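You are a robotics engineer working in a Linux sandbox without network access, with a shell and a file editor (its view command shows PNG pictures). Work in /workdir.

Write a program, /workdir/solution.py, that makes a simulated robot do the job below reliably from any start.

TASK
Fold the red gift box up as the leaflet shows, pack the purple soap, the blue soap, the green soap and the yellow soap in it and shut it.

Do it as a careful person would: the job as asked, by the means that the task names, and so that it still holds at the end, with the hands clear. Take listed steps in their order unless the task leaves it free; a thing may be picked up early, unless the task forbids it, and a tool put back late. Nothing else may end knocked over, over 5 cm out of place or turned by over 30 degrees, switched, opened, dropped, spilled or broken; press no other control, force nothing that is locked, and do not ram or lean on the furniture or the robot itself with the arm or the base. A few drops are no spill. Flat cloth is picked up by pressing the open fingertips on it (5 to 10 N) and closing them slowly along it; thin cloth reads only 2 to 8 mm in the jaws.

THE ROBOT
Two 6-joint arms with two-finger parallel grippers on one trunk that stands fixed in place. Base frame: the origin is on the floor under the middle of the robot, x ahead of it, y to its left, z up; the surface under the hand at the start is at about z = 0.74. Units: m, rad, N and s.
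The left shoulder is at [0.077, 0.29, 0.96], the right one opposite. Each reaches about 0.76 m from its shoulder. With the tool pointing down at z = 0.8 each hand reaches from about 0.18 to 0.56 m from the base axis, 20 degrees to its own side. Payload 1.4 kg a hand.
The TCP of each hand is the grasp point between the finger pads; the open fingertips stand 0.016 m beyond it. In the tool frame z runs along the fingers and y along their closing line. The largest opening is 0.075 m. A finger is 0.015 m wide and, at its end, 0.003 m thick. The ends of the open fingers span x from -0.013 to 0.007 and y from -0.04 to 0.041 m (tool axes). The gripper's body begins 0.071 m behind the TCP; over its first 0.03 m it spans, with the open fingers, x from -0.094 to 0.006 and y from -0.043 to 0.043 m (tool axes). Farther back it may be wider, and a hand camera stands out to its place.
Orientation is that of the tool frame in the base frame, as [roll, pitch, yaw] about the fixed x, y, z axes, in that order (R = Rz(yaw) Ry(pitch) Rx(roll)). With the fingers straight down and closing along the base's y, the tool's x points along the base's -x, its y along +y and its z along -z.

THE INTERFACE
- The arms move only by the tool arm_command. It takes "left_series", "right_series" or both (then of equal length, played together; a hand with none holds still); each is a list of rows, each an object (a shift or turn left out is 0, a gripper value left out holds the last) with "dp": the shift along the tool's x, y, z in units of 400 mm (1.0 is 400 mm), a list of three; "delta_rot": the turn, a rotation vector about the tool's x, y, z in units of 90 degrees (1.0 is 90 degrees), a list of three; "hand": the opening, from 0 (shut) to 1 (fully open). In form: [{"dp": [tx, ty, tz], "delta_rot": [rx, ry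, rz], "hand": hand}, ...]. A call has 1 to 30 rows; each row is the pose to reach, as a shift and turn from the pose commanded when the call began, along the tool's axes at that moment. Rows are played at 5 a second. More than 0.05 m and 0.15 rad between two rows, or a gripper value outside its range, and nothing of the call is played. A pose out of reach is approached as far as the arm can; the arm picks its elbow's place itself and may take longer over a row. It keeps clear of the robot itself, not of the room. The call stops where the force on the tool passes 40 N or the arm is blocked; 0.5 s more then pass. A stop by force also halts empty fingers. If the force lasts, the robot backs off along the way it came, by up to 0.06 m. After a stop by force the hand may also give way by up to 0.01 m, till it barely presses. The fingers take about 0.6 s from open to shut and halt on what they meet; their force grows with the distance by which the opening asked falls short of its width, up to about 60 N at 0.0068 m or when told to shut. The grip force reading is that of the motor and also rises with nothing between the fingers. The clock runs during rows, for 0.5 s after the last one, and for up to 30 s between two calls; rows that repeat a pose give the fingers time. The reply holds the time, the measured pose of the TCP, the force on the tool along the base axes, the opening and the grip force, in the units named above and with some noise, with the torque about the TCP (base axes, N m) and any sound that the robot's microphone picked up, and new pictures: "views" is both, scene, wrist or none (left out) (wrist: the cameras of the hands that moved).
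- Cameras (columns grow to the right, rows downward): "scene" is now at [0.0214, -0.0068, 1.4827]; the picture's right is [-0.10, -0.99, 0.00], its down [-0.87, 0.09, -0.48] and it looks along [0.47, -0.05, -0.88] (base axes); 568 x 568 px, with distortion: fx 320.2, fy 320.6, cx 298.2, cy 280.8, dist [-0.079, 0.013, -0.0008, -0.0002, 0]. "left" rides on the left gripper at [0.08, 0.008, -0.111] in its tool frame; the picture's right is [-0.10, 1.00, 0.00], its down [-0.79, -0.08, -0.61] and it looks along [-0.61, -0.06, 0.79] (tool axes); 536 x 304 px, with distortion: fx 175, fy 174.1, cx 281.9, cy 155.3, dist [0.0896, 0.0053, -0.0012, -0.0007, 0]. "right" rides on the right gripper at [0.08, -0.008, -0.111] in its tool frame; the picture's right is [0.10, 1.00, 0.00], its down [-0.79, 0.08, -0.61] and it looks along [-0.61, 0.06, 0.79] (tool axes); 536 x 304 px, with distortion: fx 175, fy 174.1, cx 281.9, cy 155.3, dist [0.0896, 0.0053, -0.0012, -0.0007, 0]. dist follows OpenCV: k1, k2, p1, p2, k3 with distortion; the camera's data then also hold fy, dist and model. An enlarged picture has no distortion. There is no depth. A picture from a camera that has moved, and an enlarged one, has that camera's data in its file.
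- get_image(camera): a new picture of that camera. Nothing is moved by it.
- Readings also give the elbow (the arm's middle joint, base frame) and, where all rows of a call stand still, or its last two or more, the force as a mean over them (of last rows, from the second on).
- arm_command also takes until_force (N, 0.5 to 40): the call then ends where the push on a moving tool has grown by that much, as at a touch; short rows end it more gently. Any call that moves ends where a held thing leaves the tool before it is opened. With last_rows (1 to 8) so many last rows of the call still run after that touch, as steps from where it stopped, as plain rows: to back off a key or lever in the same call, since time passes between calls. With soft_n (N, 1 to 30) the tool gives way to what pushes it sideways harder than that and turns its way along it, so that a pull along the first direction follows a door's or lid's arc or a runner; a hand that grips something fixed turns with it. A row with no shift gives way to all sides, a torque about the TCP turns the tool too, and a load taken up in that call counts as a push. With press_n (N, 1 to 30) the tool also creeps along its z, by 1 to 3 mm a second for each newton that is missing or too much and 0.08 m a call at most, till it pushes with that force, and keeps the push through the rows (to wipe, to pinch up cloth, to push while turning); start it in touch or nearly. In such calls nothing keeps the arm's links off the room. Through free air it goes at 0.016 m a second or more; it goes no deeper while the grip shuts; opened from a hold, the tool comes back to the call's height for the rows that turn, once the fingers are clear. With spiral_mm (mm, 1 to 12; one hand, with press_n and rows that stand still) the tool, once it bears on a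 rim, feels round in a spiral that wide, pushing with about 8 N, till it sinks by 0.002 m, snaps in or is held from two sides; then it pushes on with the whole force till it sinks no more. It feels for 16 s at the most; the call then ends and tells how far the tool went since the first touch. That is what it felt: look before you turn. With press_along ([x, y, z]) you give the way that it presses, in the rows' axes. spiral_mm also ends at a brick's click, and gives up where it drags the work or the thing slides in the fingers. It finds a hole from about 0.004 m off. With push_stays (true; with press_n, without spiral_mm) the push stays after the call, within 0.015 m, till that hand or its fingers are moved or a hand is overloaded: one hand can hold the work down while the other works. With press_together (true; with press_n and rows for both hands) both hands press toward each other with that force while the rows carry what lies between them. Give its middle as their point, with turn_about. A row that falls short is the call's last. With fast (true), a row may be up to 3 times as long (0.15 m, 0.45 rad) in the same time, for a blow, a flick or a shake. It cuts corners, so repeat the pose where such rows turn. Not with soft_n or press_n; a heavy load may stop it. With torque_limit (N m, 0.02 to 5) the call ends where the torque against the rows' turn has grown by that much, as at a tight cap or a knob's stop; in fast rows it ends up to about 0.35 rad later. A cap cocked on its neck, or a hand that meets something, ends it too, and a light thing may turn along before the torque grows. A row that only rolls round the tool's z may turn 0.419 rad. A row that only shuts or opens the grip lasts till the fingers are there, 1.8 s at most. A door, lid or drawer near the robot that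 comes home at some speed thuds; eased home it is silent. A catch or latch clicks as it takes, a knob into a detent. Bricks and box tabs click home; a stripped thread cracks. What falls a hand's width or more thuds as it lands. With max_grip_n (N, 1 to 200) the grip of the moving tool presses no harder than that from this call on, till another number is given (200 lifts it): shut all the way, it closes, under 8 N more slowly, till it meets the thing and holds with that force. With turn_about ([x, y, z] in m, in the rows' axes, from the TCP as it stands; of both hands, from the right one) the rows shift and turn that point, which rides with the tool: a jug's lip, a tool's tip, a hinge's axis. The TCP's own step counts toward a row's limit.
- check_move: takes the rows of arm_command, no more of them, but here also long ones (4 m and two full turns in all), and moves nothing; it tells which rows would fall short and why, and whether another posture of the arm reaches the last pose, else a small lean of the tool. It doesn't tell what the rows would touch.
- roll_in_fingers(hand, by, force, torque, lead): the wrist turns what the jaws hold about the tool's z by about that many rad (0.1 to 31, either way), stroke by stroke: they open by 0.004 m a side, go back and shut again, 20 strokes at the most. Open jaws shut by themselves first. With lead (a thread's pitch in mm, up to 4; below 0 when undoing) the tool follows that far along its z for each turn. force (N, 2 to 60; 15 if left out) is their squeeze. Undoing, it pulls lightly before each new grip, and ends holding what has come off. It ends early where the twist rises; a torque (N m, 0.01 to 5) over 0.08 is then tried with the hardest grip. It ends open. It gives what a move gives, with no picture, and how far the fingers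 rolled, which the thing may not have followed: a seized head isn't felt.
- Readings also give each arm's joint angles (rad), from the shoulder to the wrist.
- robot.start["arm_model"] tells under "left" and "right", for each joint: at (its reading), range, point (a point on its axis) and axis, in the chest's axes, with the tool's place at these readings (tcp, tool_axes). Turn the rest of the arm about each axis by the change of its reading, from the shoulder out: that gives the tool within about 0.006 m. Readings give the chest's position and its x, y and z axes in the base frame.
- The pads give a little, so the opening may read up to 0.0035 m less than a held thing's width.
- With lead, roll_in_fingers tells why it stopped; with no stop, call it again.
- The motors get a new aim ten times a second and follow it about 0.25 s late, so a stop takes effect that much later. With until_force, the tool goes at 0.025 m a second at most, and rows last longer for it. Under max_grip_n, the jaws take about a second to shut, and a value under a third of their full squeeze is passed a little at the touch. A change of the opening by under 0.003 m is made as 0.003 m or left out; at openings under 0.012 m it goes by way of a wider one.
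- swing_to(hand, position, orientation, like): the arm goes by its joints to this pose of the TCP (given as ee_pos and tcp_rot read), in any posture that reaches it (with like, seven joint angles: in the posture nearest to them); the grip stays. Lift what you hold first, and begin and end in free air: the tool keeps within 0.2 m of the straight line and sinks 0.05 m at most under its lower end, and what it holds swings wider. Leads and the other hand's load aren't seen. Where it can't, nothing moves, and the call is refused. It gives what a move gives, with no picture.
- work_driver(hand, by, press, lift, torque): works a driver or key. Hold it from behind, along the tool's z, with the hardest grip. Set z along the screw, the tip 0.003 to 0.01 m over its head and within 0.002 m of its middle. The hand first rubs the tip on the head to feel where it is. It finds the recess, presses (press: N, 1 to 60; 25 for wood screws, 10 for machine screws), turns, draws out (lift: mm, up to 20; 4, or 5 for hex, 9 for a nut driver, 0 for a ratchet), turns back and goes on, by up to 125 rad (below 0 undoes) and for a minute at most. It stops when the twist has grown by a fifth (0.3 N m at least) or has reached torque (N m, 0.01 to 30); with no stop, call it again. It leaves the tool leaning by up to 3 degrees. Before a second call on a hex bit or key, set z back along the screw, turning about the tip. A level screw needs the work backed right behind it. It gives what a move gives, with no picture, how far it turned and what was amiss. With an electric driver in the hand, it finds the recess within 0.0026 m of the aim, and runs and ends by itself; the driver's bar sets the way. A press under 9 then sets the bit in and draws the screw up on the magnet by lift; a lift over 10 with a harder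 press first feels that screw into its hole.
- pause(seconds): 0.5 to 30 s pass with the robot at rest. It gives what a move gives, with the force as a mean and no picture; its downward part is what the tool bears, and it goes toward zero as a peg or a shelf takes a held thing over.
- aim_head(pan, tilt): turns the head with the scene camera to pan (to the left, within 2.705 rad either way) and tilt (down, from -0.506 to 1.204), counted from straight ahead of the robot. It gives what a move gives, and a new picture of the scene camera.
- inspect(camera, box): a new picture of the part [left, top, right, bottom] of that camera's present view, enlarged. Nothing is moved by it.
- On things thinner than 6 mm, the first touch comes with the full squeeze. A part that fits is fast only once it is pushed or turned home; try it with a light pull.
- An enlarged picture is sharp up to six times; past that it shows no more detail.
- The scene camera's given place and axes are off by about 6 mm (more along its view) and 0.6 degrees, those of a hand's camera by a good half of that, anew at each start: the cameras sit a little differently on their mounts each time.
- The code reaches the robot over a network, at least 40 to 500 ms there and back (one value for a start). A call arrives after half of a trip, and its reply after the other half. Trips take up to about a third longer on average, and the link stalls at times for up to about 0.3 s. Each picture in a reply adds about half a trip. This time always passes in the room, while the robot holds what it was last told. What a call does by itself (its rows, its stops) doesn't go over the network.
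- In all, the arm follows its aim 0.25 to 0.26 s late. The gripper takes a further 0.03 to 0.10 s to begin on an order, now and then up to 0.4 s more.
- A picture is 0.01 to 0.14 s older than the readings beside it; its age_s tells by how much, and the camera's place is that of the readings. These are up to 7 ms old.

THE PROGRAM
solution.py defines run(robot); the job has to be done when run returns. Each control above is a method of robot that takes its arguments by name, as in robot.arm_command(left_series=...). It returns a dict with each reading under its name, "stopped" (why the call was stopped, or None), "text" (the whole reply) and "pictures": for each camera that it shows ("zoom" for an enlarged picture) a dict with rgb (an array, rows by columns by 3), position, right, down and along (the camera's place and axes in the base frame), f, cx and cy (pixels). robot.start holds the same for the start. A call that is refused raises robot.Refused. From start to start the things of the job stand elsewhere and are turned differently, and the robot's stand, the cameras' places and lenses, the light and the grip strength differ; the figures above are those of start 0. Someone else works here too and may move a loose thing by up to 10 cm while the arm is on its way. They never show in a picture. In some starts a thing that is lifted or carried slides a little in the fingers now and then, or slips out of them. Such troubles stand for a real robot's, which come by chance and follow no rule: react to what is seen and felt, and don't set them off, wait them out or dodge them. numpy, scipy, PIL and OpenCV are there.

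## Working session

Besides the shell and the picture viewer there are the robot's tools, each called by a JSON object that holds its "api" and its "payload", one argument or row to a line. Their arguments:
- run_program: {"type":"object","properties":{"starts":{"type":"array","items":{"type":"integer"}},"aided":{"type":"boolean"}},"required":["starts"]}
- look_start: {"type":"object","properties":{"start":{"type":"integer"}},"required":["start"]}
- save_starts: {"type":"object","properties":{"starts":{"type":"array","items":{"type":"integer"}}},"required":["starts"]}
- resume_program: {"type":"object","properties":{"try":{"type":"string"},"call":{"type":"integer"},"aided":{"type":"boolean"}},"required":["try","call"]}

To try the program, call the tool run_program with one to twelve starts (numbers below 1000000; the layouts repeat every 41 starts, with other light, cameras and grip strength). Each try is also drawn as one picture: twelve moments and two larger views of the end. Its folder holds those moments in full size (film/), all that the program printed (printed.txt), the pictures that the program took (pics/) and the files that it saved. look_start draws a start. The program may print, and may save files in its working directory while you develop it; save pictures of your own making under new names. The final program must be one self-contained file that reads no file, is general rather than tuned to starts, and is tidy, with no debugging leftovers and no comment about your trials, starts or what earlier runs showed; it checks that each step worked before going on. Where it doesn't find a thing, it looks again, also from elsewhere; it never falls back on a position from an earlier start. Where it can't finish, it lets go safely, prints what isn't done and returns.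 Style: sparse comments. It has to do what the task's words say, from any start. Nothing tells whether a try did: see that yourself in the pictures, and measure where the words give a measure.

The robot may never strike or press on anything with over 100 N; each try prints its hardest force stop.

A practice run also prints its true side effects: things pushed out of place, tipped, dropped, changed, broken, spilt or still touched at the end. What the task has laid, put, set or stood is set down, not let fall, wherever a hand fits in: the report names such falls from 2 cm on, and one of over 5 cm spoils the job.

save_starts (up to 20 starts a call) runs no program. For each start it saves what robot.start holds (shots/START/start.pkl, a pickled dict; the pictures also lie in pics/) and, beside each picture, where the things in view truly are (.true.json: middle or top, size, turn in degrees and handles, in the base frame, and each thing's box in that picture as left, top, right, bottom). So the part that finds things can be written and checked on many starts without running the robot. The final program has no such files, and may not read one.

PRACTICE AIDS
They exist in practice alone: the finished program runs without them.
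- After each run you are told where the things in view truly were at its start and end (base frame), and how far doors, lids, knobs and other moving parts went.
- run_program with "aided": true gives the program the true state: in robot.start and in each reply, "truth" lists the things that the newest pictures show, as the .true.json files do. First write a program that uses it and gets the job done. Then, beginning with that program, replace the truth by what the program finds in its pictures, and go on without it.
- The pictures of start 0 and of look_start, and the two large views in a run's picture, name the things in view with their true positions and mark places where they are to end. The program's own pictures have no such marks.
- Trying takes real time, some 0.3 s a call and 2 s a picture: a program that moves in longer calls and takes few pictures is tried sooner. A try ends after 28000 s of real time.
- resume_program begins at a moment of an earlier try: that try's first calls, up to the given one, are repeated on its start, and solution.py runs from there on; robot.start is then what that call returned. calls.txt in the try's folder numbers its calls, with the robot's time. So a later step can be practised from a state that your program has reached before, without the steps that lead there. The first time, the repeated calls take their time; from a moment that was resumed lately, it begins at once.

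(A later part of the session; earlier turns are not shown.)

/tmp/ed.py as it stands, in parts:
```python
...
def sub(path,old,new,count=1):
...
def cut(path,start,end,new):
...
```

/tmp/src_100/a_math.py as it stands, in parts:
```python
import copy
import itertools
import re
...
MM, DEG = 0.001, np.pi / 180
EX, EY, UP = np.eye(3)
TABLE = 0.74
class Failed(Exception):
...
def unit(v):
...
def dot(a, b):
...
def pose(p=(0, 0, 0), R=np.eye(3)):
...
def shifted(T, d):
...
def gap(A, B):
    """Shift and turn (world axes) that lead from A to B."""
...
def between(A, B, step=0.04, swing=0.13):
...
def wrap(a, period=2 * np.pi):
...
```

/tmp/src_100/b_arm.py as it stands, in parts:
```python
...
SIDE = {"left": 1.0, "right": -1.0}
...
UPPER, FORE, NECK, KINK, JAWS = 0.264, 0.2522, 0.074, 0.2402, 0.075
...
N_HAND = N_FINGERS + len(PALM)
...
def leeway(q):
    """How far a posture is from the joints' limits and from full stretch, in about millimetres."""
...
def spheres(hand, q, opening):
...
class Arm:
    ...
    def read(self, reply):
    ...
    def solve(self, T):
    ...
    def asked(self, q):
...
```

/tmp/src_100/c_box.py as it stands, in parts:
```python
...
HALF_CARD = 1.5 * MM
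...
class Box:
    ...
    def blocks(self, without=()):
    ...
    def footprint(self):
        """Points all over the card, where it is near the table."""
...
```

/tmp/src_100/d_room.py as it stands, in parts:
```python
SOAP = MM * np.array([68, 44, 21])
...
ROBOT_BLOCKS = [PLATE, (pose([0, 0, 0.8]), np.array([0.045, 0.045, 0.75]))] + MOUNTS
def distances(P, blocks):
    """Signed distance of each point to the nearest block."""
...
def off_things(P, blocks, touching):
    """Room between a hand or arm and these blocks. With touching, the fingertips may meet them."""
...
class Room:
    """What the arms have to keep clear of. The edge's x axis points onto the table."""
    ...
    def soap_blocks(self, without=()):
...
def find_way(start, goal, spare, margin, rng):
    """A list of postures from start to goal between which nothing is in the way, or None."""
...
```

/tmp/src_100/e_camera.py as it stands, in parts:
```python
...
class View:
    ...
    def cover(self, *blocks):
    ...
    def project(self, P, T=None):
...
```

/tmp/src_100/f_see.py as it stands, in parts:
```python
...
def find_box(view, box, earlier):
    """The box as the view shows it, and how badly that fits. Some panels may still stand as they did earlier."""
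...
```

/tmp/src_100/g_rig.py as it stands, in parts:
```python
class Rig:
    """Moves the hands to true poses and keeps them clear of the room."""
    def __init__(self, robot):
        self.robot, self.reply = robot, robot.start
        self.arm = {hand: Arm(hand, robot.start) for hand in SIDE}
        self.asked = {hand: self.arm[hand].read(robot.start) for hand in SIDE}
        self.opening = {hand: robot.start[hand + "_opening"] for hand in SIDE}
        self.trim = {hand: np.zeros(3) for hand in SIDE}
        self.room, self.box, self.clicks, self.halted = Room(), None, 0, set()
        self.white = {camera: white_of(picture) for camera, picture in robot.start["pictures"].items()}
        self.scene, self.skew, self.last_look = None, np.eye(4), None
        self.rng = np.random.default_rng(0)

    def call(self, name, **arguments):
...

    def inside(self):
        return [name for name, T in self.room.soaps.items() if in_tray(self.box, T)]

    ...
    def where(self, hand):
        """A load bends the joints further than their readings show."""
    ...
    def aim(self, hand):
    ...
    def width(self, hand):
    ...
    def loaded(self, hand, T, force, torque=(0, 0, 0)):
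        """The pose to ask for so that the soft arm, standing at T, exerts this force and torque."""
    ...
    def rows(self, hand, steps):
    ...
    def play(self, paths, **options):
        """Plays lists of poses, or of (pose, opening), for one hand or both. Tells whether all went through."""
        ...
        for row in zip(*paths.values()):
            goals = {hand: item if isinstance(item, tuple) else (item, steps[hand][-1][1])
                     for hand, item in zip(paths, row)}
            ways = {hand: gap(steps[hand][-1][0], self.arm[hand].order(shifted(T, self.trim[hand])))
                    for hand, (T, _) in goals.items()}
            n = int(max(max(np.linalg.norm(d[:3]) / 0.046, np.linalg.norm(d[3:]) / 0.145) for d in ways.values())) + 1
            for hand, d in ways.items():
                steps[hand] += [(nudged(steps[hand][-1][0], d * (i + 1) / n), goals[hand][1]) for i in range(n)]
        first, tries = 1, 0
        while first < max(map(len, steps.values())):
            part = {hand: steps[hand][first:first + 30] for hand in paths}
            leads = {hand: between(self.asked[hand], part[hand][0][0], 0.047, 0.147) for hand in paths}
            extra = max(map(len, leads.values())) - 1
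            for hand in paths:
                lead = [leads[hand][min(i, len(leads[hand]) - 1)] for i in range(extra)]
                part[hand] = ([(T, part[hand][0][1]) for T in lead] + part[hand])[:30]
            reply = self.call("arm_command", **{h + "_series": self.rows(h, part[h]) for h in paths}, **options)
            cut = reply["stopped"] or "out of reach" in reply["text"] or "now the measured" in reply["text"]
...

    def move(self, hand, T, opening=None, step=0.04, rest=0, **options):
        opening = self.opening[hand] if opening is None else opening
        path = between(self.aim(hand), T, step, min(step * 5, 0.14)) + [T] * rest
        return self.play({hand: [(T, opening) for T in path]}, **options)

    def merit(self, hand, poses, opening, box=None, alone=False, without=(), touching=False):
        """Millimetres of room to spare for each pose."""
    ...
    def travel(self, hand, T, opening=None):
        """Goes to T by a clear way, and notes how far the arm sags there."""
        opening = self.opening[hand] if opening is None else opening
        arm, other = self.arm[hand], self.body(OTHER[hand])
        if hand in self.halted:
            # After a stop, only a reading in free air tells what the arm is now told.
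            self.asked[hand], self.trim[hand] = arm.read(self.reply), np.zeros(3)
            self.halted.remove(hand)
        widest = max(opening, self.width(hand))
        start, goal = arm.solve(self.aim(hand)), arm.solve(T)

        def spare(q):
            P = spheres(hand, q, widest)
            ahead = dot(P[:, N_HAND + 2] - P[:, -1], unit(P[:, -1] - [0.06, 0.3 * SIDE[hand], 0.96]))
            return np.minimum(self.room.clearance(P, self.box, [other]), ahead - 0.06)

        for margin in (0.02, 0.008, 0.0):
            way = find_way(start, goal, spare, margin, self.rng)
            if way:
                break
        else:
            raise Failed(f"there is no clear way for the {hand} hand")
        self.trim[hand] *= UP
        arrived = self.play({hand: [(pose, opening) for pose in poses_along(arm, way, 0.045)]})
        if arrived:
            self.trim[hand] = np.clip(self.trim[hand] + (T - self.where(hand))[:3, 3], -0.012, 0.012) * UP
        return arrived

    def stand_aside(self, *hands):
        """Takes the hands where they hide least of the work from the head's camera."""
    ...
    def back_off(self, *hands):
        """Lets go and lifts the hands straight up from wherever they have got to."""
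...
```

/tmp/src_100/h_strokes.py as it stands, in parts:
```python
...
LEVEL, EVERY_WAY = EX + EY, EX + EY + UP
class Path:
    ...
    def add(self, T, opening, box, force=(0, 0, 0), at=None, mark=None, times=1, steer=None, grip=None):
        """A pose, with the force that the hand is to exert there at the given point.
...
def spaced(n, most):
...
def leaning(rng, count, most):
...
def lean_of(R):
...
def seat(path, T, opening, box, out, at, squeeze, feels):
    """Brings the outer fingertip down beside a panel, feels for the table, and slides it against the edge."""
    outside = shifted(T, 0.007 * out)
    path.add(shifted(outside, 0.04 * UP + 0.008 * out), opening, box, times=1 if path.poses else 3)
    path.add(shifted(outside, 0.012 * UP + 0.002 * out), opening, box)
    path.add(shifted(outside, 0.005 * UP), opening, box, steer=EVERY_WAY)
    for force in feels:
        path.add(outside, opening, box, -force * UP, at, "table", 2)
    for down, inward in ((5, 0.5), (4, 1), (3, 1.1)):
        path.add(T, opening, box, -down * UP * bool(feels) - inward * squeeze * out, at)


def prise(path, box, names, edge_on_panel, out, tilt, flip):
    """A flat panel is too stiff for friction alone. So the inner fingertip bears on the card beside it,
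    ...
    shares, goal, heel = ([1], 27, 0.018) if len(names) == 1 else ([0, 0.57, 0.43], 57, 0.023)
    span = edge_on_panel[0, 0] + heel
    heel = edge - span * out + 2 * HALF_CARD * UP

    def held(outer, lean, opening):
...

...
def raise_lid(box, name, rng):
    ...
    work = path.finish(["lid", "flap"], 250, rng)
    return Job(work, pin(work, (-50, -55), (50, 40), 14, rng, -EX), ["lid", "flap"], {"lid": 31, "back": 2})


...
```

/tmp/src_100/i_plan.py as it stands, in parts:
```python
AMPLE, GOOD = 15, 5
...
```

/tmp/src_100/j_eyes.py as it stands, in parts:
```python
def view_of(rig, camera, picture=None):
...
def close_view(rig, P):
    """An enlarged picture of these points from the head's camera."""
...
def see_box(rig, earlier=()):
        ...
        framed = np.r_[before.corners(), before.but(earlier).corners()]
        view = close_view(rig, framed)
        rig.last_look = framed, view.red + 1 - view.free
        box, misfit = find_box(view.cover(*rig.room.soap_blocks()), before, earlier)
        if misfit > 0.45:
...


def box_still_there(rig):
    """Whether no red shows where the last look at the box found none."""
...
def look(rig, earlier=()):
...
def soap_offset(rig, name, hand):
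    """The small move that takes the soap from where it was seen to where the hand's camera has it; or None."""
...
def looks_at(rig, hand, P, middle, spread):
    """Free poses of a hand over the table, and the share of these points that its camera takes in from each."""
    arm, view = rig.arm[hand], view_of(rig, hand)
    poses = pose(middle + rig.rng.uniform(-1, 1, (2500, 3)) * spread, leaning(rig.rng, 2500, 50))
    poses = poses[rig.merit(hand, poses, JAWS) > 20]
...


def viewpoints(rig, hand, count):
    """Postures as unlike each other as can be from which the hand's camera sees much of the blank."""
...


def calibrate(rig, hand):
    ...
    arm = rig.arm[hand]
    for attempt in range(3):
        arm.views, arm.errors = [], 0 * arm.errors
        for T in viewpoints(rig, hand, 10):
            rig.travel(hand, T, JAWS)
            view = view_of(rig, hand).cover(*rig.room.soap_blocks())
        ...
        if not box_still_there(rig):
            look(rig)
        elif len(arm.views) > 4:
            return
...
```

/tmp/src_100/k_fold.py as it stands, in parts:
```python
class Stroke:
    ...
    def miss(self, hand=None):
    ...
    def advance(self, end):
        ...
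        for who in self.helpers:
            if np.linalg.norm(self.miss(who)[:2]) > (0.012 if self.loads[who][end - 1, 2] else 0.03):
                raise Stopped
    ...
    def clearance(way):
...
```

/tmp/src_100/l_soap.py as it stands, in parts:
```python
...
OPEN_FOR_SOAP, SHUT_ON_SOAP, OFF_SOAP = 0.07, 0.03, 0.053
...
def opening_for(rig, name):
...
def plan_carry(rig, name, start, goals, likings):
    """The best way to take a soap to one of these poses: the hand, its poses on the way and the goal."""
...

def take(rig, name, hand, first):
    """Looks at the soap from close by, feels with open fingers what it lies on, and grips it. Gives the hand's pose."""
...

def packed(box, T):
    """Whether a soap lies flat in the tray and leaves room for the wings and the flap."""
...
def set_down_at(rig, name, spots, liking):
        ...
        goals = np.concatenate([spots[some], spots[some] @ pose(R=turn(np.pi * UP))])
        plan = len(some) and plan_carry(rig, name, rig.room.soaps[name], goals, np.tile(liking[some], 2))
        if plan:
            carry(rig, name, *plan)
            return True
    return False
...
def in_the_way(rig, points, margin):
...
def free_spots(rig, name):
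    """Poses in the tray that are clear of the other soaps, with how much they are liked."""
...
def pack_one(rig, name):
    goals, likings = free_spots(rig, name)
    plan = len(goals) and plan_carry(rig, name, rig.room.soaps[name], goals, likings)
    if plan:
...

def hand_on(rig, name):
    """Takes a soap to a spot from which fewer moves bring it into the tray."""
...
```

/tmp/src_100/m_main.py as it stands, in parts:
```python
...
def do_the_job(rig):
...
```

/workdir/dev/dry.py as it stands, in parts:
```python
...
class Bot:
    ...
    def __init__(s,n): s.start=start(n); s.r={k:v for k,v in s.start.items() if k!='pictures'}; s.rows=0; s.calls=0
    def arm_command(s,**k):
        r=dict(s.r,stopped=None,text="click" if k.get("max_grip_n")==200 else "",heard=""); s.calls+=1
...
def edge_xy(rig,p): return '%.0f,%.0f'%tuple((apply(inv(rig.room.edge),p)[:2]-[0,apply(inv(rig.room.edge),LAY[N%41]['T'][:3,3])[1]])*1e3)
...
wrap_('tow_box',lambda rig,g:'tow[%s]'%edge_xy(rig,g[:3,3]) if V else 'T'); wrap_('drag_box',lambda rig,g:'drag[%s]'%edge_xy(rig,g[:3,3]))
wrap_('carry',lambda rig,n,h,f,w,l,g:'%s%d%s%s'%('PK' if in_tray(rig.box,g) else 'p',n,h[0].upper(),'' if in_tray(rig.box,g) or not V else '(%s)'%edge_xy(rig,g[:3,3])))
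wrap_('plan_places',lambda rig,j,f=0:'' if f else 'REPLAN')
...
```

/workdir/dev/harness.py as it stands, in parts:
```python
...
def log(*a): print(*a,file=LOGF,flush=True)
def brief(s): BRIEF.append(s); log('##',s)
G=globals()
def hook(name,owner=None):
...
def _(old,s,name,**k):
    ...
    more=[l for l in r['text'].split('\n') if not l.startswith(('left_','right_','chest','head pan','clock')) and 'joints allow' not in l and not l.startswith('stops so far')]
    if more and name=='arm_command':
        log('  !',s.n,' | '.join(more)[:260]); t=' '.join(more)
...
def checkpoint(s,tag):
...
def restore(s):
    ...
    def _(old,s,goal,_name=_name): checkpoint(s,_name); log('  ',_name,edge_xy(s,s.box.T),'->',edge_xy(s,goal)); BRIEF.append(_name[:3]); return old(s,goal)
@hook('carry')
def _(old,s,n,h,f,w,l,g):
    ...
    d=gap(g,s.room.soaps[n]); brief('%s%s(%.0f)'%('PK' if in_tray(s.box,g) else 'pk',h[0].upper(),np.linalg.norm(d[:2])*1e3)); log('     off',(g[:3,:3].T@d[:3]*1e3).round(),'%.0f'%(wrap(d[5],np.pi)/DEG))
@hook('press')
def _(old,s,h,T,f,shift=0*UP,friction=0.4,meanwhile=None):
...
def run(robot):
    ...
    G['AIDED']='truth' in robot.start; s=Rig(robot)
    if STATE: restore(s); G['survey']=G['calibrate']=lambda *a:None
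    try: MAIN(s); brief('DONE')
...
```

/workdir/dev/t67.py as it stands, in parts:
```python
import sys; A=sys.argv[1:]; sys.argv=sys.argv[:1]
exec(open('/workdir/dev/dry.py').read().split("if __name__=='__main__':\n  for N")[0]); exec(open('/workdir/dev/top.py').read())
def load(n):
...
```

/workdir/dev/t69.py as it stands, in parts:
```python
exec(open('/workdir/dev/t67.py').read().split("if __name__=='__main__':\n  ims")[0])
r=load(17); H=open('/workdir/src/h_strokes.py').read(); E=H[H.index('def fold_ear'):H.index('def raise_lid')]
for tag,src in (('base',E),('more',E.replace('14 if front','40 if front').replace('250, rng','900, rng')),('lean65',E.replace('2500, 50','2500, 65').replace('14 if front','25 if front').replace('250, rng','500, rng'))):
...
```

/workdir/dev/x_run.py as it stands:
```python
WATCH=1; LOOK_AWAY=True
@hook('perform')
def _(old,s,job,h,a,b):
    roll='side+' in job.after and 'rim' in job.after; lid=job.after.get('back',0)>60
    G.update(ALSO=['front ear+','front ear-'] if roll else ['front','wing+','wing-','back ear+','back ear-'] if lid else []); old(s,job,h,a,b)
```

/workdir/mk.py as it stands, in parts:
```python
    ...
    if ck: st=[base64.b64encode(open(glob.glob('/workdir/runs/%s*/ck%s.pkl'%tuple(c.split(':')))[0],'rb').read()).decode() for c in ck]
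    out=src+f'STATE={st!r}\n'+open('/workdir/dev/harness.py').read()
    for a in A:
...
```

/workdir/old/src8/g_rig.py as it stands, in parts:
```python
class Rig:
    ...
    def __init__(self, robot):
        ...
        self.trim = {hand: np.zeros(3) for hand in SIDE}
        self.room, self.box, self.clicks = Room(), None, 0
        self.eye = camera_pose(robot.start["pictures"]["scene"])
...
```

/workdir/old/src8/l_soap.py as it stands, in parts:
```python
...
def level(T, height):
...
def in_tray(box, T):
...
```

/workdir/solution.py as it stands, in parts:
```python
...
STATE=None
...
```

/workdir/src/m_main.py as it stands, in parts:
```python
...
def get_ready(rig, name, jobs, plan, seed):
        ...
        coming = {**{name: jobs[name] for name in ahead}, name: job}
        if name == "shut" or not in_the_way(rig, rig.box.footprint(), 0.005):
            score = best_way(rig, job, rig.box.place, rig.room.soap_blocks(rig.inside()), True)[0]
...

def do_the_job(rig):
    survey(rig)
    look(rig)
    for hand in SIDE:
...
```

```bash
cd /workdir; cat > /tmp/e1.py <<'E'
exec(open('/workdir/dev/ed.py').read())
g='/workdir/src/g_rig.py'
sub(g,"self.room, self.box, self.clicks, self.halted = Room(), None, 0, set()","self.room, self.box, self.clicks = Room(), None, 0")
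sub(g,'''    def inside(self):''','''    def tell_anew(self):
        """A stop leaves both arms with aims of their own; this makes the readings their aims."""
        for hand in SIDE:
            position, orientation, like = ([float(v) for v in self.reply[hand + name]]
                                           for name in ("_ee_pos", "_tcp_rot", "_joint angles"))
            self.asked[hand] = self.arm[hand].read(self.reply)
            with contextlib.suppress(self.robot.Refused):
                self.call("swing_to", hand=hand, position=position, orientation=orientation, like=like)

    def inside(self):''')
cut(g,"        first, tries = 1, 0\n","    def move(",'''        first, count, tries = 1, max(map(len, steps.values())), 0
        while first < count:
            part = {hand: rows[first:first + 30] for hand, rows in steps.items()}
            leads = {hand: between(self.asked[hand], part[hand][0][0], 0.047, 0.147) for hand in steps}
            extra = max(map(len, leads.values())) - 1
            for hand in steps:
                lead = [leads[hand][min(i, len(leads[hand]) - 1)] for i in range(extra)]
                part[hand] = ([(T, part[hand][0][1]) for T in lead] + part[hand])[:30]
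            reply = self.call("arm_command", **{h + "_series": self.rows(h, part[h]) for h in steps}, **options)
            for hand in steps:
                self.asked[hand], self.opening[hand] = part[hand][-1]
            if not (reply["stopped"] or re.search("out of reach|now the measured", reply["text"])):
                first += 30 - extra
                continue
            steps = {hand: steps.get(hand) or [(self.asked[hand], self.opening[hand])] * count for hand in SIDE}
            self.tell_anew()
            # A panel that leaves the fingers ends the call, too.
            slip = re.search(r"row (\\d+) [^\\n]*held thing left", reply["text"])
            if not slip or tries == 4:
                return False
            first, tries = first + max(0, int(slip[1]) - 1 - extra), tries + 1
        return True

''')
cut(g,"        if hand in self.halted:\n","        self.trim[hand] *= UP\n",'''        widest, ends = max(opening, self.width(hand)), (self.aim(hand), T)
        things = (self.box.blocks() if self.box else []) + self.room.soap_blocks()

        def spare(q):
            P = spheres(hand, q, widest)
            ahead = dot(P[:, N_HAND + 2] - P[:, -1], unit(P[:, -1] - [0.06, 0.3 * SIDE[hand], 0.96]))
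            return np.minimum.reduce([self.room.clearance(P, None, [other]), 0.55 * off_things(P, things, False), ahead - 0.06])

        def shaft(T):
            """Postures straight up from T, as far as that gains room."""
            q = arm.solve(shifted(T, np.arange(0, 0.075, 0.01)[:, None] * UP))
            room = np.minimum(spare(q), 0.02)
            usable = np.cumprod((room > np.maximum.accumulate(room) - 0.001) & (leeway(arm.asked(q)) > 2))
            top = np.argmax((room - room[0] - 0.0003 * np.arange(len(q))) * usable)
            return list(q[np.unique([0, top // 2, top * (np.linalg.norm(gap(*ends)) > 0.06)])])

        up, down = map(shaft, ends)
        for margin in (0.02, 0.011, 0.005, 0.0):
            way = find_way(up[-1], down[-1], spare, margin, self.rng)
            if way:
                break
        else:
            raise Failed(f"there is no clear way for the {hand} hand")
        way = up[:-1] + way + down[-2::-1]
''')
sub(g,'''            return list(q[np.unique([0, top // 2, top * (np.linalg.norm(gap(*ends)) > 0.06)])])

        up, down = map(shaft, ends)
''','''            return list(q[np.unique([0, top // 2, top])])

        up, down = (shaft(T) if np.linalg.norm(gap(*ends)) > 0.06 else [arm.solve(T)] for T in ends)
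''')
sub('/workdir/src/a_math.py',"import copy\n","import contextlib\nimport copy\n")
m='/workdir/src/m_main.py'
sub(m,'''        if name == "shut" or not in_the_way(rig, rig.box.footprint(), 0.005):''','''        if name == "shut" or least <= GOOD - 3 or not in_the_way(rig, rig.box.footprint(), 0.005):''')
sub(m,'''def do_the_job(rig):
''','''def do_the_job(rig):
    rig.tell_anew()
''')
j='/workdir/src/j_eyes.py'
cut(j,"    arm, view = rig.arm[hand], view_of(rig, hand)\n    poses = pose(middle","def viewpoints",'''    view, P = view_of(rig, hand), P[spaced(len(P), 60)]
    poses = pose(middle + rig.rng.uniform(-1, 1, (2500, 3)) * spread, leaning(rig.rng, 2500, 50))
    poses = poses[rig.merit(hand, poses, JAWS) > 20]
    eyes = poses @ rig.arm[hand].mount
    pixels = np.array([view.project(P, T) for T in eyes]).reshape(len(poses), len(P), 2)
    fingers = (pixels[..., 1] > 130) & (np.abs(pixels[..., 0] - 280) < 140)
    sights = P + np.linspace(0.1, 1, 10)[:, None, None, None] * (eyes[:, None, :3, 3] - P)
    clear = distances(sights, ROBOT_BLOCKS + rig.room.leaflet).min(0) > 0.01
    return poses, (view.inside(pixels) & clear & ~fingers).mean(1)


''')
sub(j,'''    for attempt in range(3):
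        arm.views, arm.errors = [], 0 * arm.errors
        for T in viewpoints''','''    for enough in (7, 6, 5, 4):
        for T in viewpoints''')
sub(j,'''            look(rig)
        elif len(arm.views) > 4:''','''            arm.views, arm.errors = [], 0 * arm.errors
            look(rig)
        elif len(arm.views) >= enough:''')
sub(j,'''        view = close_view(rig, framed)
        rig.last_look = framed, view.red + 1 - view.free
        box, misfit = find_box(view.cover(*rig.room.soap_blocks()), before, earlier)''','''        view = close_view(rig, framed).cover(*rig.room.soap_blocks())
        rig.last_look = framed, view.red + 1 - view.free
        box, misfit = find_box(view, before, earlier)''')
h='/workdir/src/h_strokes.py'
sub(h,'''    outside = shifted(T, 0.007 * out)
    path.add(shifted(outside, 0.04 * UP + 0.008 * out), opening, box, times=1 if path.poses else 3)
    path.add(shifted(outside, 0.012 * UP + 0.002 * out), opening, box)
    path.add(shifted(outside, 0.005 * UP), opening, box, steer=EVERY_WAY)''','''    outside = shifted(T, 0.011 * out)
    path.add(shifted(outside, 0.04 * UP + 0.004 * out), opening, box, times=1 if path.poses else 3)
    path.add(shifted(outside, 0.017 * UP), opening, box)
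    path.add(shifted(outside, 0.01 * UP), opening, box, steer=EVERY_WAY)''')
sub(h,'''    span = edge_on_panel[0, 0] + heel
''','''    path.liking -= np.interp(np.abs(tilt), [10, 20, 30, 40], [0, 1, 3, 5])
    span = edge_on_panel[0, 0] + heel
''')
sub(h,"(50, 40), 14, rng, -EX)","(50, 40), 18, rng, -EX)")
k='/workdir/src/k_fold.py'
sub(k,'''            if np.linalg.norm(self.miss(who)[:2]) > (0.012 if self.loads[who][end - 1, 2] else 0.03):''','''            miss = self.miss(who)
            if max(np.linalg.norm(miss[:2]), abs(miss[2])) > (0.012 if self.loads[who][end - 1, 2] else 0.03):''')
l='/workdir/src/l_soap.py'
cut(l,"def take(rig","def packed(",'''def take(rig, hand, first):
    """Feels with open fingers what the soap lies on, and grips it. Gives the hand's pose."""
    floor = shifted(first, -0.005 * UP)
    if not rig.play({hand: between(rig.aim(hand), floor, 0.013) + [rig.loaded(hand, floor, -2 * UP)] * 2}):
        return None
    first = shifted(first, np.clip((rig.where(hand) - floor)[2, 3], -0.008, 0.025) * UP)
    return first if rig.play({hand: [first] + [(first, SHUT_ON_SOAP)] * 4}) else None


def carry(rig, name, offset, hand, first, way, last, goal):
    def holding():
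        return SOAP[1] - 0.007 < rig.width(hand) < SOAP[1] + 0.008

    taken = take(rig, hand, offset @ first)
    done = taken is not None and holding()
    if done:
        across = between(taken, shifted(way[0], max(0, (taken - first)[2, 3]) * UP), 0.015) + list(way[1:])
        done = rig.play({hand: across}) and holding()
    if done and in_tray(rig.box, goal) and not box_still_there(rig):
        rig.play({hand: across[::-1]})
        done = False
    if done and rig.play({hand: between(way[-1], shifted(last, 0.001 * UP), 0.012) + [last]}) and holding():
        rig.play({hand: [(last, OFF_SOAP)] * 4 + between(last, shifted(last, 0.07 * UP), 0.02)})
        rig.room.soaps[name] = level(goal, TABLE + 2 * HALF_CARD * in_tray(rig.box, goal))
    else:
        if holding():
            rig.move(hand, shifted(rig.where(hand), -0.08 * UP), step=0.008, until_force=12)
        rig.back_off(hand)


def bring(rig, name, goals, likings):
    """Takes a soap to one of these poses, after a look at it from close by. Tells whether there was a way to try."""
    for again in (False, True):
        T = rig.room.soaps[name]
        plan = len(goals) and plan_carry(rig, name, T, goals, likings)
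        if not plan:
            rig.stand_aside(*SIDE) if again else None
            return False
        hand, first = plan[:2]
        rig.travel(hand, shifted(first, 0.05 * UP), opening_for(rig, name))
        offset = soap_offset(rig, name, hand)
        if offset is None:
            break
        if again or np.abs(gap(T, offset @ T) * [1, 1, 0, 0, 0, 0.045]).max() < 0.007:
            carry(rig, name, offset, *plan)
            break
        rig.room.soaps[name] = level(offset @ T, T[2, 3] - SOAP[2] / 2)
    look(rig)
    return True


''')
sub(l,'''            rig.stand_aside(*SIDE) if again else None
''','''            if again:
                rig.stand_aside()
''')
sub(l,'''        plan = len(some) and plan_carry(rig, name, rig.room.soaps[name], goals, np.tile(liking[some], 2))
        if plan:
            carry(rig, name, *plan)
            return True''','''        if bring(rig, name, goals, np.tile(liking[some], 2)):
            return True''')
cut(l,"    goals, likings = free_spots(rig, name)\n","def hand_on(",'''    return bring(rig, name, *free_spots(rig, name))


''')
H='/workdir/dev/harness.py'
cut(H,"@hook('carry')","@hook('press')",'''LASTG=[]
@hook('carry')
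def _(old,s,n,o,h,f,w,l,g):
    log('  carry',n,h,edge_xy(s,s.room.soaps[n]),'->',edge_xy(s,g),'leans %.0f %.0f tip %.0f'%(lean_of(f),lean_of(l),np.arccos(min(1,g[2,2]))/DEG)); LASTG[:]=h,g; old(s,n,o,h,f,w,l,g)
@hook('plan_carry')
def _(old,s,*a):
    r=old(s,*a)
    if r: checkpoint(s,'carry')
    return r
@hook('bring')
def _(old,s,n,*a):
    LASTG.clear(); r=old(s,n,*a)
    if LASTG:
        h,g=LASTG; d=gap(g,s.room.soaps[n]); brief('%s%s(%.0f)'%('PK' if in_tray(s.box,g) else 'pk',h[0].upper(),np.linalg.norm(d[:2])*1e3)); log('     off',(g[:3,:3].T@d[:3]*1e3).round(),'%.0f'%(wrap(d[5],np.pi)/DEG))
    return r
''')
sub(H,"if more and name=='arm_command':","if more and name in('arm_command','swing_to') and (name=='arm_command' or r['stopped']):")
sub(H,"    if STATE: restore(s); G['survey']","    if STATE: restore(s); s.__dict__.pop('halted',0); Rig.tell0=Rig.tell_anew; G['survey']")
D='/workdir/dev/dry.py'
sub(D,"    def arm_command(s,**k):","    def swing_to(s,**k): return dict(s.r,stopped=None,text='')\n    def arm_command(s,**k):")
sub(D,"lambda rig,n,h,f,w,l,g:","lambda rig,n,o,h,f,w,l,g:")
E
python /tmp/e1.py && grep -h "held thing" runs/100_start149/log.txt | head -3; grep -n "def restore" -A4 dev/harness.py | cut -c1-200; cat dev/fake.py | head -30 | cut -c1-200
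```

```text
  ! 228 stopped in row 2 (left hand): the held thing left the tool; the commanded pose is now the measured one
100:def restore(s):
101-    d=min((pickle.loads(base64.b64decode(x)) for x in STATE),key=lambda d:sum(np.abs(d['asked'][h]-s.asked[h]).sum() for h in SIDE))
102-    for h in SIDE: s.arm[h].__dict__.update(d['arm'][h])
103-    s.room.__dict__.update(d.pop('room')); s.box=Box(*d.pop('box')); d.pop('arm'); s.scene=View.__new__(View); s.scene.__dict__.update(d.pop('scene')); s.__dict__.update(d)
104-def where_in(s,h):
exec(open('/workdir/dev/lay.py').read().split("if __name__")[0])
class FakeRobot:
    def __init__(s,n): s.start=start(n)
def fixtures(edge,y):
    return [(edge@pose([0.343,y,0],turn([0,34*DEG,0]))@pose([0.1,0,0.165]),np.array([0.1,0.21,0.165])),(edge@pose([0.63,0,0]),np.array([0.1,2,2])),(edge@pose([0,y-0.77,0]),np.array([2,0.1,2]))]
def fake(n):
    L=LAY[n%41]; r=Rig(FakeRobot(n)); r.room.edge=L['edge']; r.room.fixtures=fixtures(L['edge'],apply(inv(L['edge']),L['leaflet'][:3,3])[1]); r.box=Box(L['T'])
    r.room.deep=0.53; r.room.ends=(L['ends'][1]-1.22,L['ends'][1]-0.005); r.room.soaps=dict(enumerate(L['soaps'])); return r
def all_jobs(rng):
    B=Box(HOME); J=[]
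    for make,names in STAGES:
        for n in names: j=make(B,n,rng); B=B.but(j.after); J.append((n,j))
    return J
def explain(r,j,place,b):
    sc,h,a,c=b
    if h is None: print('none'); return
    S={}
    for tag,hand,path,w in(('W',h,j.work,a),('H',OTHER[h],j.helper,c)):
        T=place@path.poses[w]; q=r.arm[hand].solve(T); qa=q+give(hand,q,loads_at(place,path.loads[w])); P,Q=spheres(hand,q,path.openings),spheres(hand,qa,path.openings); S[tag]=P,Q
        k=len(T)//3; z=path.poses[w,k,:3,2]
        print('  ',tag,hand[0],'lik %.1f spare %.0f lee %.0f/%.0f fix %.0f self %.0f/%.0f'%(path.liking[w],path.spare[w],leeway(q).min(),leeway(qa).min(),r.room.off_fixtures(P).min()*1e3,off_itself(P)
    print('   score %.1f fit %.0f arms %.0f/%.0f'%(sc,box_fits(r.room,j.corners,place),*[apart(S['W'][i],RADII,S['H'][i],RADII).min()*1e3-8 for i in(0,1)]))
def at(r,d,al,y):
    E=r.room.edge; c=apply(inv(E),r.box.T[:3,3]); p=apply(E,[d,c[1]+al,0]); return Box(lying(p[0],p[1],np.arctan2(E[1,0],E[0,0])+np.pi+y*DEG)).place
```

```bash
cd /workdir; export OMP_NUM_THREADS=1 OPENBLAS_NUM_THREADS=1; (python dev/dry.py 35 37 39 20 > /tmp/d1.txt 2>&1 &) ; python dev/dry.py 36 38 40 33 > /tmp/d2.txt 2>&1; sleep 20; cat /tmp/d1.txt /tmp/d2.txt
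```

```text
35 p0L p1L p3L p2L drag[145,90] s s f T f T f T f b b T w w f l b PK0L PK1L PK2L PK3L shut OK | 321 83s
37 p1L p0L hookL80/41 p2L p3L drag[170,180] s s f T f REPLAN p2L T f f b T b T w T w f l b PK0L PK1L PK2L PK3L shut OK | 343 191s
39 p1L REPLAN s T s f T f REPLAN f f T b b T w w f l b PK0L PK1L PK2L PK3L shut OK | 297 217s
36 p2L hookL80/63 p0L p3L s T s T f f T f T f b b T w w f l b PK0L PK1L PK2L PK3L shut OK | 317 109s
38 p1L p2L p0L p3L drag[145,180] s s f REPLAN T f T f T f b T b w w f l b PK0L PK1L PK2L PK3L T shut OK | 328 195s
40 p0L hookL80/41 p2L p3R drag[145,135] s s f T f T f f T b b T w T w f l b PK0L PK1L PK2L PK3L shut OK | 327 97s
33 hookL80/53 p3L p0L p1L p2L drag[145,45] s s f T f T f T f b b T w w f l b PK0L PK1L PK2L PK3L T shut OK | 331 79s
```

```bash
cd /workdir; cat /tmp/d1.txt | tail -n 1; pgrep -f dry.py; python mk.py dev/x_run.py; rm -rf /tmp/src_102; cp -r src /tmp/src_102
```

```text
39 p1L REPLAN s T s f T f REPLAN f f T b b T w w f l b PK0L PK1L PK2L PK3L shut OK | 297 217s
19598
2839 lines
```

```bash
cd /workdir; for i in $(seq 40); do pgrep -f dry.py >/dev/null || break; sleep 5; done; tail -n 1 /tmp/d1.txt
```

```text
20 p1L p2L p3R p0R p0L s s f T f T f f b T b w w f l b PK0L PK1L PK2L PK3L shut OK | 316 59s
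```

{"api": "run_program", "payload": {
  "starts": [158,159,160,161,162,163,184,188,190,192,195,197],
  "aided": true
}}

```text
start 158: the program ran to its end; ended at 1246 s after 593 calls; force stops 1, the hardest at 42 N; side effects: none; picture: runs/102_start158/film.png
truly, at the start (base frame, m): red gift box middle [0.34, -0.136, 0.741], turned 129.0 degrees; soap middle [0.429, 0.122, 0.75], turned -178.0 degrees; red gift box inside top [0.338, -0.137, 0.743], turned 129.0 degrees; soap middle [0.485, 0.198, 0.75], turned -19.0 degrees; soap middle [0.593, 0.26, 0.75], turned 57.0 degrees; soap middle [0.512, 0.071, 0.75], turned -21.0 degrees; red gift box right side middle [0.267, -0.046, 0.741], turned to 0.0 degrees (shut 90.0, open 0.0); red gift box back wall middle [0.254, -0.206, 0.741], turned to -0.0 degrees (shut 90.0, open 0.0); red gift box front wall middle [0.426, -0.066, 0.741], turned to -0.0 degrees (shut 90.0, open 0.0); red gift box right back ear middle [0.181, -0.116, 0.741], turned to 0.0 degrees (shut 90.0, open 0.0); red gift box right front ear middle [0.354, 0.025, 0.741], turned to -0.0 degrees (shut 90.0, open 0.0); red gift box wall top middle [0.447, -0.048, 0.741], turned to -0.0 degrees (shut 90.0, open 0.0); red gift box left side middle [0.413, -0.225, 0.741], turned to 0.0 degrees (shut 90.0, open 0.0); red gift box inner wall middle [0.468, -0.031, 0.741], turned to 0.0 degrees (shut 90.0, open 0.0); red gift box left back ear middle [0.328, -0.295, 0.741], turned to 0.0 degrees (shut 90.0, open 0.0); red gift box left front ear middle [0.5, -0.154, 0.741], turned to -0.0 degrees (shut 90.0, open 0.0)
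truly, at the end (base frame, m): red gift box middle [0.515, 0.134, 0.741], turned 141.0 degrees; soap middle [0.524, 0.077, 0.753], turned 142.0 degrees; red gift box inside top [0.514, 0.132, 0.743], turned 141.0 degrees; soap middle [0.46, 0.128, 0.753], turned -39.0 degrees; soap middle [0.502, 0.18, 0.753], turned 141.0 degrees; soap middle [0.563, 0.128, 0.753], turned -39.0 degrees; gift box leaflet middle [0.468, -0.362, 0.875], turned -136.0 degrees; red gift box right side middle [0.443, 0.191, 0.766], turned to 89.6 degrees (shut 90.0, open 0.0); red gift box right lid wing middle [0.445, 0.184, 0.77], turned to 93.4 degrees (shut 90.0, open 0.0); red gift box right back ear middle [0.412, 0.109, 0.766], turned to 90.6 degrees (shut 90.0, open 0.0); red gift box wall top middle [0.567, 0.199, 0.789], turned to 91.1 degrees (shut 90.0, open 0.0); red gift box lid middle [0.51, 0.128, 0.788], turned to 93.4 degrees (shut 90.0, open 0.0); red gift box lid flap middle [0.562, 0.192, 0.767], turned to 86.3 degrees (shut 90.0, open 0.0); red gift box inner wall middle [0.564, 0.196, 0.766], turned to 88.1 degrees (shut 90.0, open 0.0); red gift box front wall middle [0.569, 0.201, 0.766], turned to 89.4 degrees (shut 90.0, open 0.0); red gift box back wall middle [0.46, 0.065, 0.766], turned to 87.5 degrees (shut 90.0, open 0.0)
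truly, parts that move: red gift box right side turns from 90 (shut) to 0 (open) degrees: 0 at the start, 0 to 160 on the way, 89.6 at the end; red gift box back wall turns from 90 (shut) to 0 (open) degrees: -0 at the start, -0.4 to 88.5 on the way, 87.5 at the end; red gift box front wall turns from 90 (shut) to 0 (open) degrees: -0 at the start, -0.2 to 90.9 on the way, 89.4 at the end; red gift box right back ear turns from 90 (shut) to 0 (open) degrees: 0 at the start, -75.3 to 172 on the way, 90.6 at the end; red gift box right front ear turns from 90 (shut) to 0 (open) degrees: -0 at the start, -68.8 to 145 on the way, 89.6 at the end; red gift box wall top turns from 90 (shut) to 0 (open) degrees: -0 at the start, -0 to 93.9 on the way, 91.1 at the end; red gift box left side turns from 90 (shut) to 0 (open) degrees: 0 at the start, 0 to 155 on the way, 89.6 at the end; red gift box inner wall turns from 90 (shut) to 0 (open) degrees: 0 at the start, -0.1 to 122 on the way, 88.1 at the end
cal10 cal9 plan pkL(4) pkL(2) pkL(5) side+L=90 tow side-R=84 fe+L=78 tow fe-R=87 tow frontL=41,6,14 rollL !246:slip !249:slip prs prs !266:stop prs prs !278:click, click=90,84,92 be+R=91 be-R=92 tow wing+L=19 wing+L=95 tow wing-R=93 flapR=0 flapR=15 flapR=64 lidR=21,1 backR=19,39 PKL(3) PKL(4) PKL(4) draw(81) PKL(3) shutR=87,96,86 DONE | n=592 clock=1240 t=2076

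start 159: the program ran to its end; ended at 1873 s after 880 calls; force stops 6, the hardest at 41 N; side effects: none; picture: runs/102_start159/film.png
truly, at the start (base frame, m): red gift box middle [0.313, -0.113, 0.741], turned 115.0 degrees; soap middle [0.537, 0.048, 0.75], turned 27.0 degrees; red gift box inside top [0.311, -0.114, 0.743], turned 115.0 degrees; soap middle [0.709, -0.02, 0.75], turned 118.0 degrees; soap middle [0.575, -0.055, 0.75], turned 155.0 degrees; soap middle [0.654, 0.115, 0.75], turned 18.0 degrees; red gift box left side middle [0.361, -0.218, 0.741], turned to 0.0 degrees (shut 90.0, open 0.0); red gift box left front ear middle [0.463, -0.17, 0.741], turned to -0.0 degrees (shut 90.0, open 0.0); red gift box front wall middle [0.413, -0.066, 0.741], turned to -0.0 degrees (shut 90.0, open 0.0); gift box leaflet middle [0.467, -0.361, 0.875], turned -135.0 degrees; red gift box wall top middle [0.438, -0.055, 0.741], turned to -0.0 degrees (shut 90.0, open 0.0); red gift box left back ear middle [0.261, -0.264, 0.741], turned to 0.0 degrees (shut 90.0, open 0.0); red gift box back wall middle [0.212, -0.16, 0.741], turned to -0.0 degrees (shut 90.0, open 0.0); red gift box inner wall middle [0.462, -0.043, 0.741], turned to -0.0 degrees (shut 90.0, open 0.0); red gift box right front ear middle [0.366, 0.039, 0.741], turned to -0.0 degrees (shut 90.0, open 0.0); red gift box right side middle [0.264, -0.008, 0.741], turned to 0.0 degrees (shut 90.0, open 0.0)
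truly, at the end (base frame, m): red gift box middle [0.559, 0.183, 0.741], turned 165.0 degrees; soap middle [0.513, 0.156, 0.753], turned -16.0 degrees; soap middle [0.609, 0.201, 0.753], turned 172.0 degrees; soap middle [0.529, 0.221, 0.753], turned 165.0 degrees; soap middle [0.59, 0.137, 0.753], turned -16.0 degrees; gift box leaflet middle [0.467, -0.361, 0.875], turned -135.0 degrees
truly, parts that move: red gift box left side turns from 90 (shut) to 0 (open) degrees: 0 at the start, 0 to 159.8 on the way, 91 at the end; red gift box left front ear turns from 90 (shut) to 0 (open) degrees: -0 at the start, -70.2 to 166.3 on the way, 89.6 at the end; red gift box front wall turns from 90 (shut) to 0 (open) degrees: -0 at the start, -0.2 to 91.4 on the way, 89.6 at the end; red gift box wall top turns from 90 (shut) to 0 (open) degrees: -0 at the start, -0 to 89.6 on the way, 77.2 at the end; red gift box left back ear turns from 90 (shut) to 0 (open) degrees: 0 at the start, -74.4 to 172 on the way, 90.1 at the end; red gift box back wall turns from 90 (shut) to 0 (open) degrees: -0 at the start, -1.2 to 91.4 on the way, 87.8 at the end; red gift box inner wall turns from 90 (shut) to 0 (open) degrees: -0 at the start, -0.1 to 122.2 on the way, 101.8 at the end; red gift box right front ear turns from 90 (shut) to 0 (open) degrees: -0 at the start, -77.7 to 158.8 on the way, 89.6 at the end
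cal9 cal10 plan pkL(4) draw(77) pkL(6) pkL(1) side+L=24 side+L=85 side-R=88 fe+L=82 tow plan pkL(2) plan fe-R=87 tow frontL=44,7,15 tow rollL !312:slip !315:slip prs !322:slip !327:click, click=90,86,94 be+R=92 be-R=92 tow wing+L=0 wing+L !407:stop=0 wing+L !432:stop=4 wing+L !447:stop=5 wing+L=58 wing+L=102 wing-R=93 flapR=61 lidR !598:stop=0,0 lidR !614:stop=15,0 lidR=25,0 backR !644:stop=0,37 plan VIS[flap73/60] pkL(13) pkL(2) plan backR=29,36 VIS[be+80/89] PKL(2) VIS[be+79/89] PKL(1) VIS[be+79/89] PKL(104) VIS[be+75/89] PKL(162) VIS[be+77/89] PKL(102) VIS[be+79/89] PKL(98) PKL(99) tow PKL(4) PKL(4) shutR=46,54,60 shutR=51,54,61 shutR=51,54,60 shutR=88,93,88 DONE | n=879 clock=1868 t=3127

start 160: the program ran to its end; ended at 1249 s after 683 calls; force stops 0; side effects: none; picture: runs/102_start160/film.png
truly, at the start (base frame, m): red gift box middle [0.274, -0.174, 0.741], turned 127.0 degrees; soap middle [0.453, 0.012, 0.75], turned -67.0 degrees; red gift box inside top [0.273, -0.175, 0.743], turned 127.0 degrees; soap middle [0.644, 0.117, 0.75], turned 109.0 degrees; soap middle [0.547, -0.102, 0.75], turned -112.0 degrees; soap middle [0.574, 0.072, 0.75], turned 151.0 degrees; gift box leaflet middle [0.432, -0.396, 0.875], turned -135.0 degrees; red gift box left side middle [0.344, -0.266, 0.741], turned to 0.0 degrees (shut 90.0, open 0.0); red gift box left front ear middle [0.434, -0.197, 0.741], turned to -0.0 degrees (shut 90.0, open 0.0); red gift box left back ear middle [0.257, -0.333, 0.741], turned to 0.0 degrees (shut 90.0, open 0.0); red gift box front wall middle [0.362, -0.107, 0.741], turned to -0.0 degrees (shut 90.0, open 0.0); red gift box back wall middle [0.186, -0.241, 0.741], turned to -0.0 degrees (shut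 90.0, open 0.0); red gift box wall top middle [0.384, -0.09, 0.741], turned to -0.0 degrees (shut 90.0, open 0.0); red gift box inner wall middle [0.405, -0.073, 0.741], turned to 0.0 degrees (shut 90.0, open 0.0); red gift box right side middle [0.204, -0.082, 0.741], turned to 0.0 degrees (shut 90.0, open 0.0); red gift box left lid wing middle [0.164, -0.391, 0.741], turned to 0.0 degrees (shut 90.0, open 0.0)
truly, at the end (base frame, m): red gift box middle [0.479, 0.047, 0.741], turned 154.0 degrees; soap middle [0.498, -0.003, 0.753], turned -26.0 degrees; soap middle [0.529, 0.058, 0.753], turned 157.0 degrees; soap middle [0.425, 0.027, 0.753], turned -27.0 degrees; soap middle [0.453, 0.092, 0.753], turned -26.0 degrees; gift box leaflet middle [0.434, -0.4, 0.875], turned -135.0 degrees; red gift box back wall middle [0.44, -0.032, 0.766], turned to 87.7 degrees (shut 90.0, open 0.0); red gift box left back ear middle [0.5, -0.056, 0.766], turned to 90.9 degrees (shut 90.0, open 0.0); red gift box right back ear middle [0.384, 0.001, 0.766], turned to 89.9 degrees (shut 90.0, open 0.0); red gift box right side middle [0.397, 0.087, 0.766], turned to 89.6 degrees (shut 90.0, open 0.0); red gift box wall top middle [0.516, 0.122, 0.79], turned to 85.7 degrees (shut 90.0, open 0.0); red gift box right lid wing middle [0.401, 0.08, 0.768], turned to 97.8 degrees (shut 90.0, open 0.0); red gift box front wall middle [0.517, 0.125, 0.766], turned to 89.4 degrees (shut 90.0, open 0.0); red gift box inner wall middle [0.514, 0.119, 0.766], turned to 93.4 degrees (shut 90.0, open 0.0)
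truly, parts that move: red gift box left side turns from 90 (shut) to 0 (open) degrees: 0 at the start, 0 to 153 on the way, 89.6 at the end; red gift box left front ear turns from 90 (shut) to 0 (open) degrees: -0 at the start, -48.9 to 153.2 on the way, 89.6 at the end; red gift box left back ear turns from 90 (shut) to 0 (open) degrees: 0 at the start, -48.9 to 172 on the way, 90.9 at the end; red gift box front wall turns from 90 (shut) to 0 (open) degrees: -0 at the start, -0.2 to 91.2 on the way, 89.4 at the end; red gift box back wall turns from 90 (shut) to 0 (open) degrees: -0 at the start, -0.2 to 89.8 on the way, 87.7 at the end; red gift box wall top turns from 90 (shut) to 0 (open) degrees: -0 at the start, -0 to 89.2 on the way, 85.7 at the end; red gift box inner wall turns from 90 (shut) to 0 (open) degrees: 0 at the start, -0.1 to 122.6 on the way, 93.4 at the end; red gift box right side turns from 90 (shut) to 0 (open) degrees: 0 at the start, 0 to 159.9 on the way, 89.6 at the end
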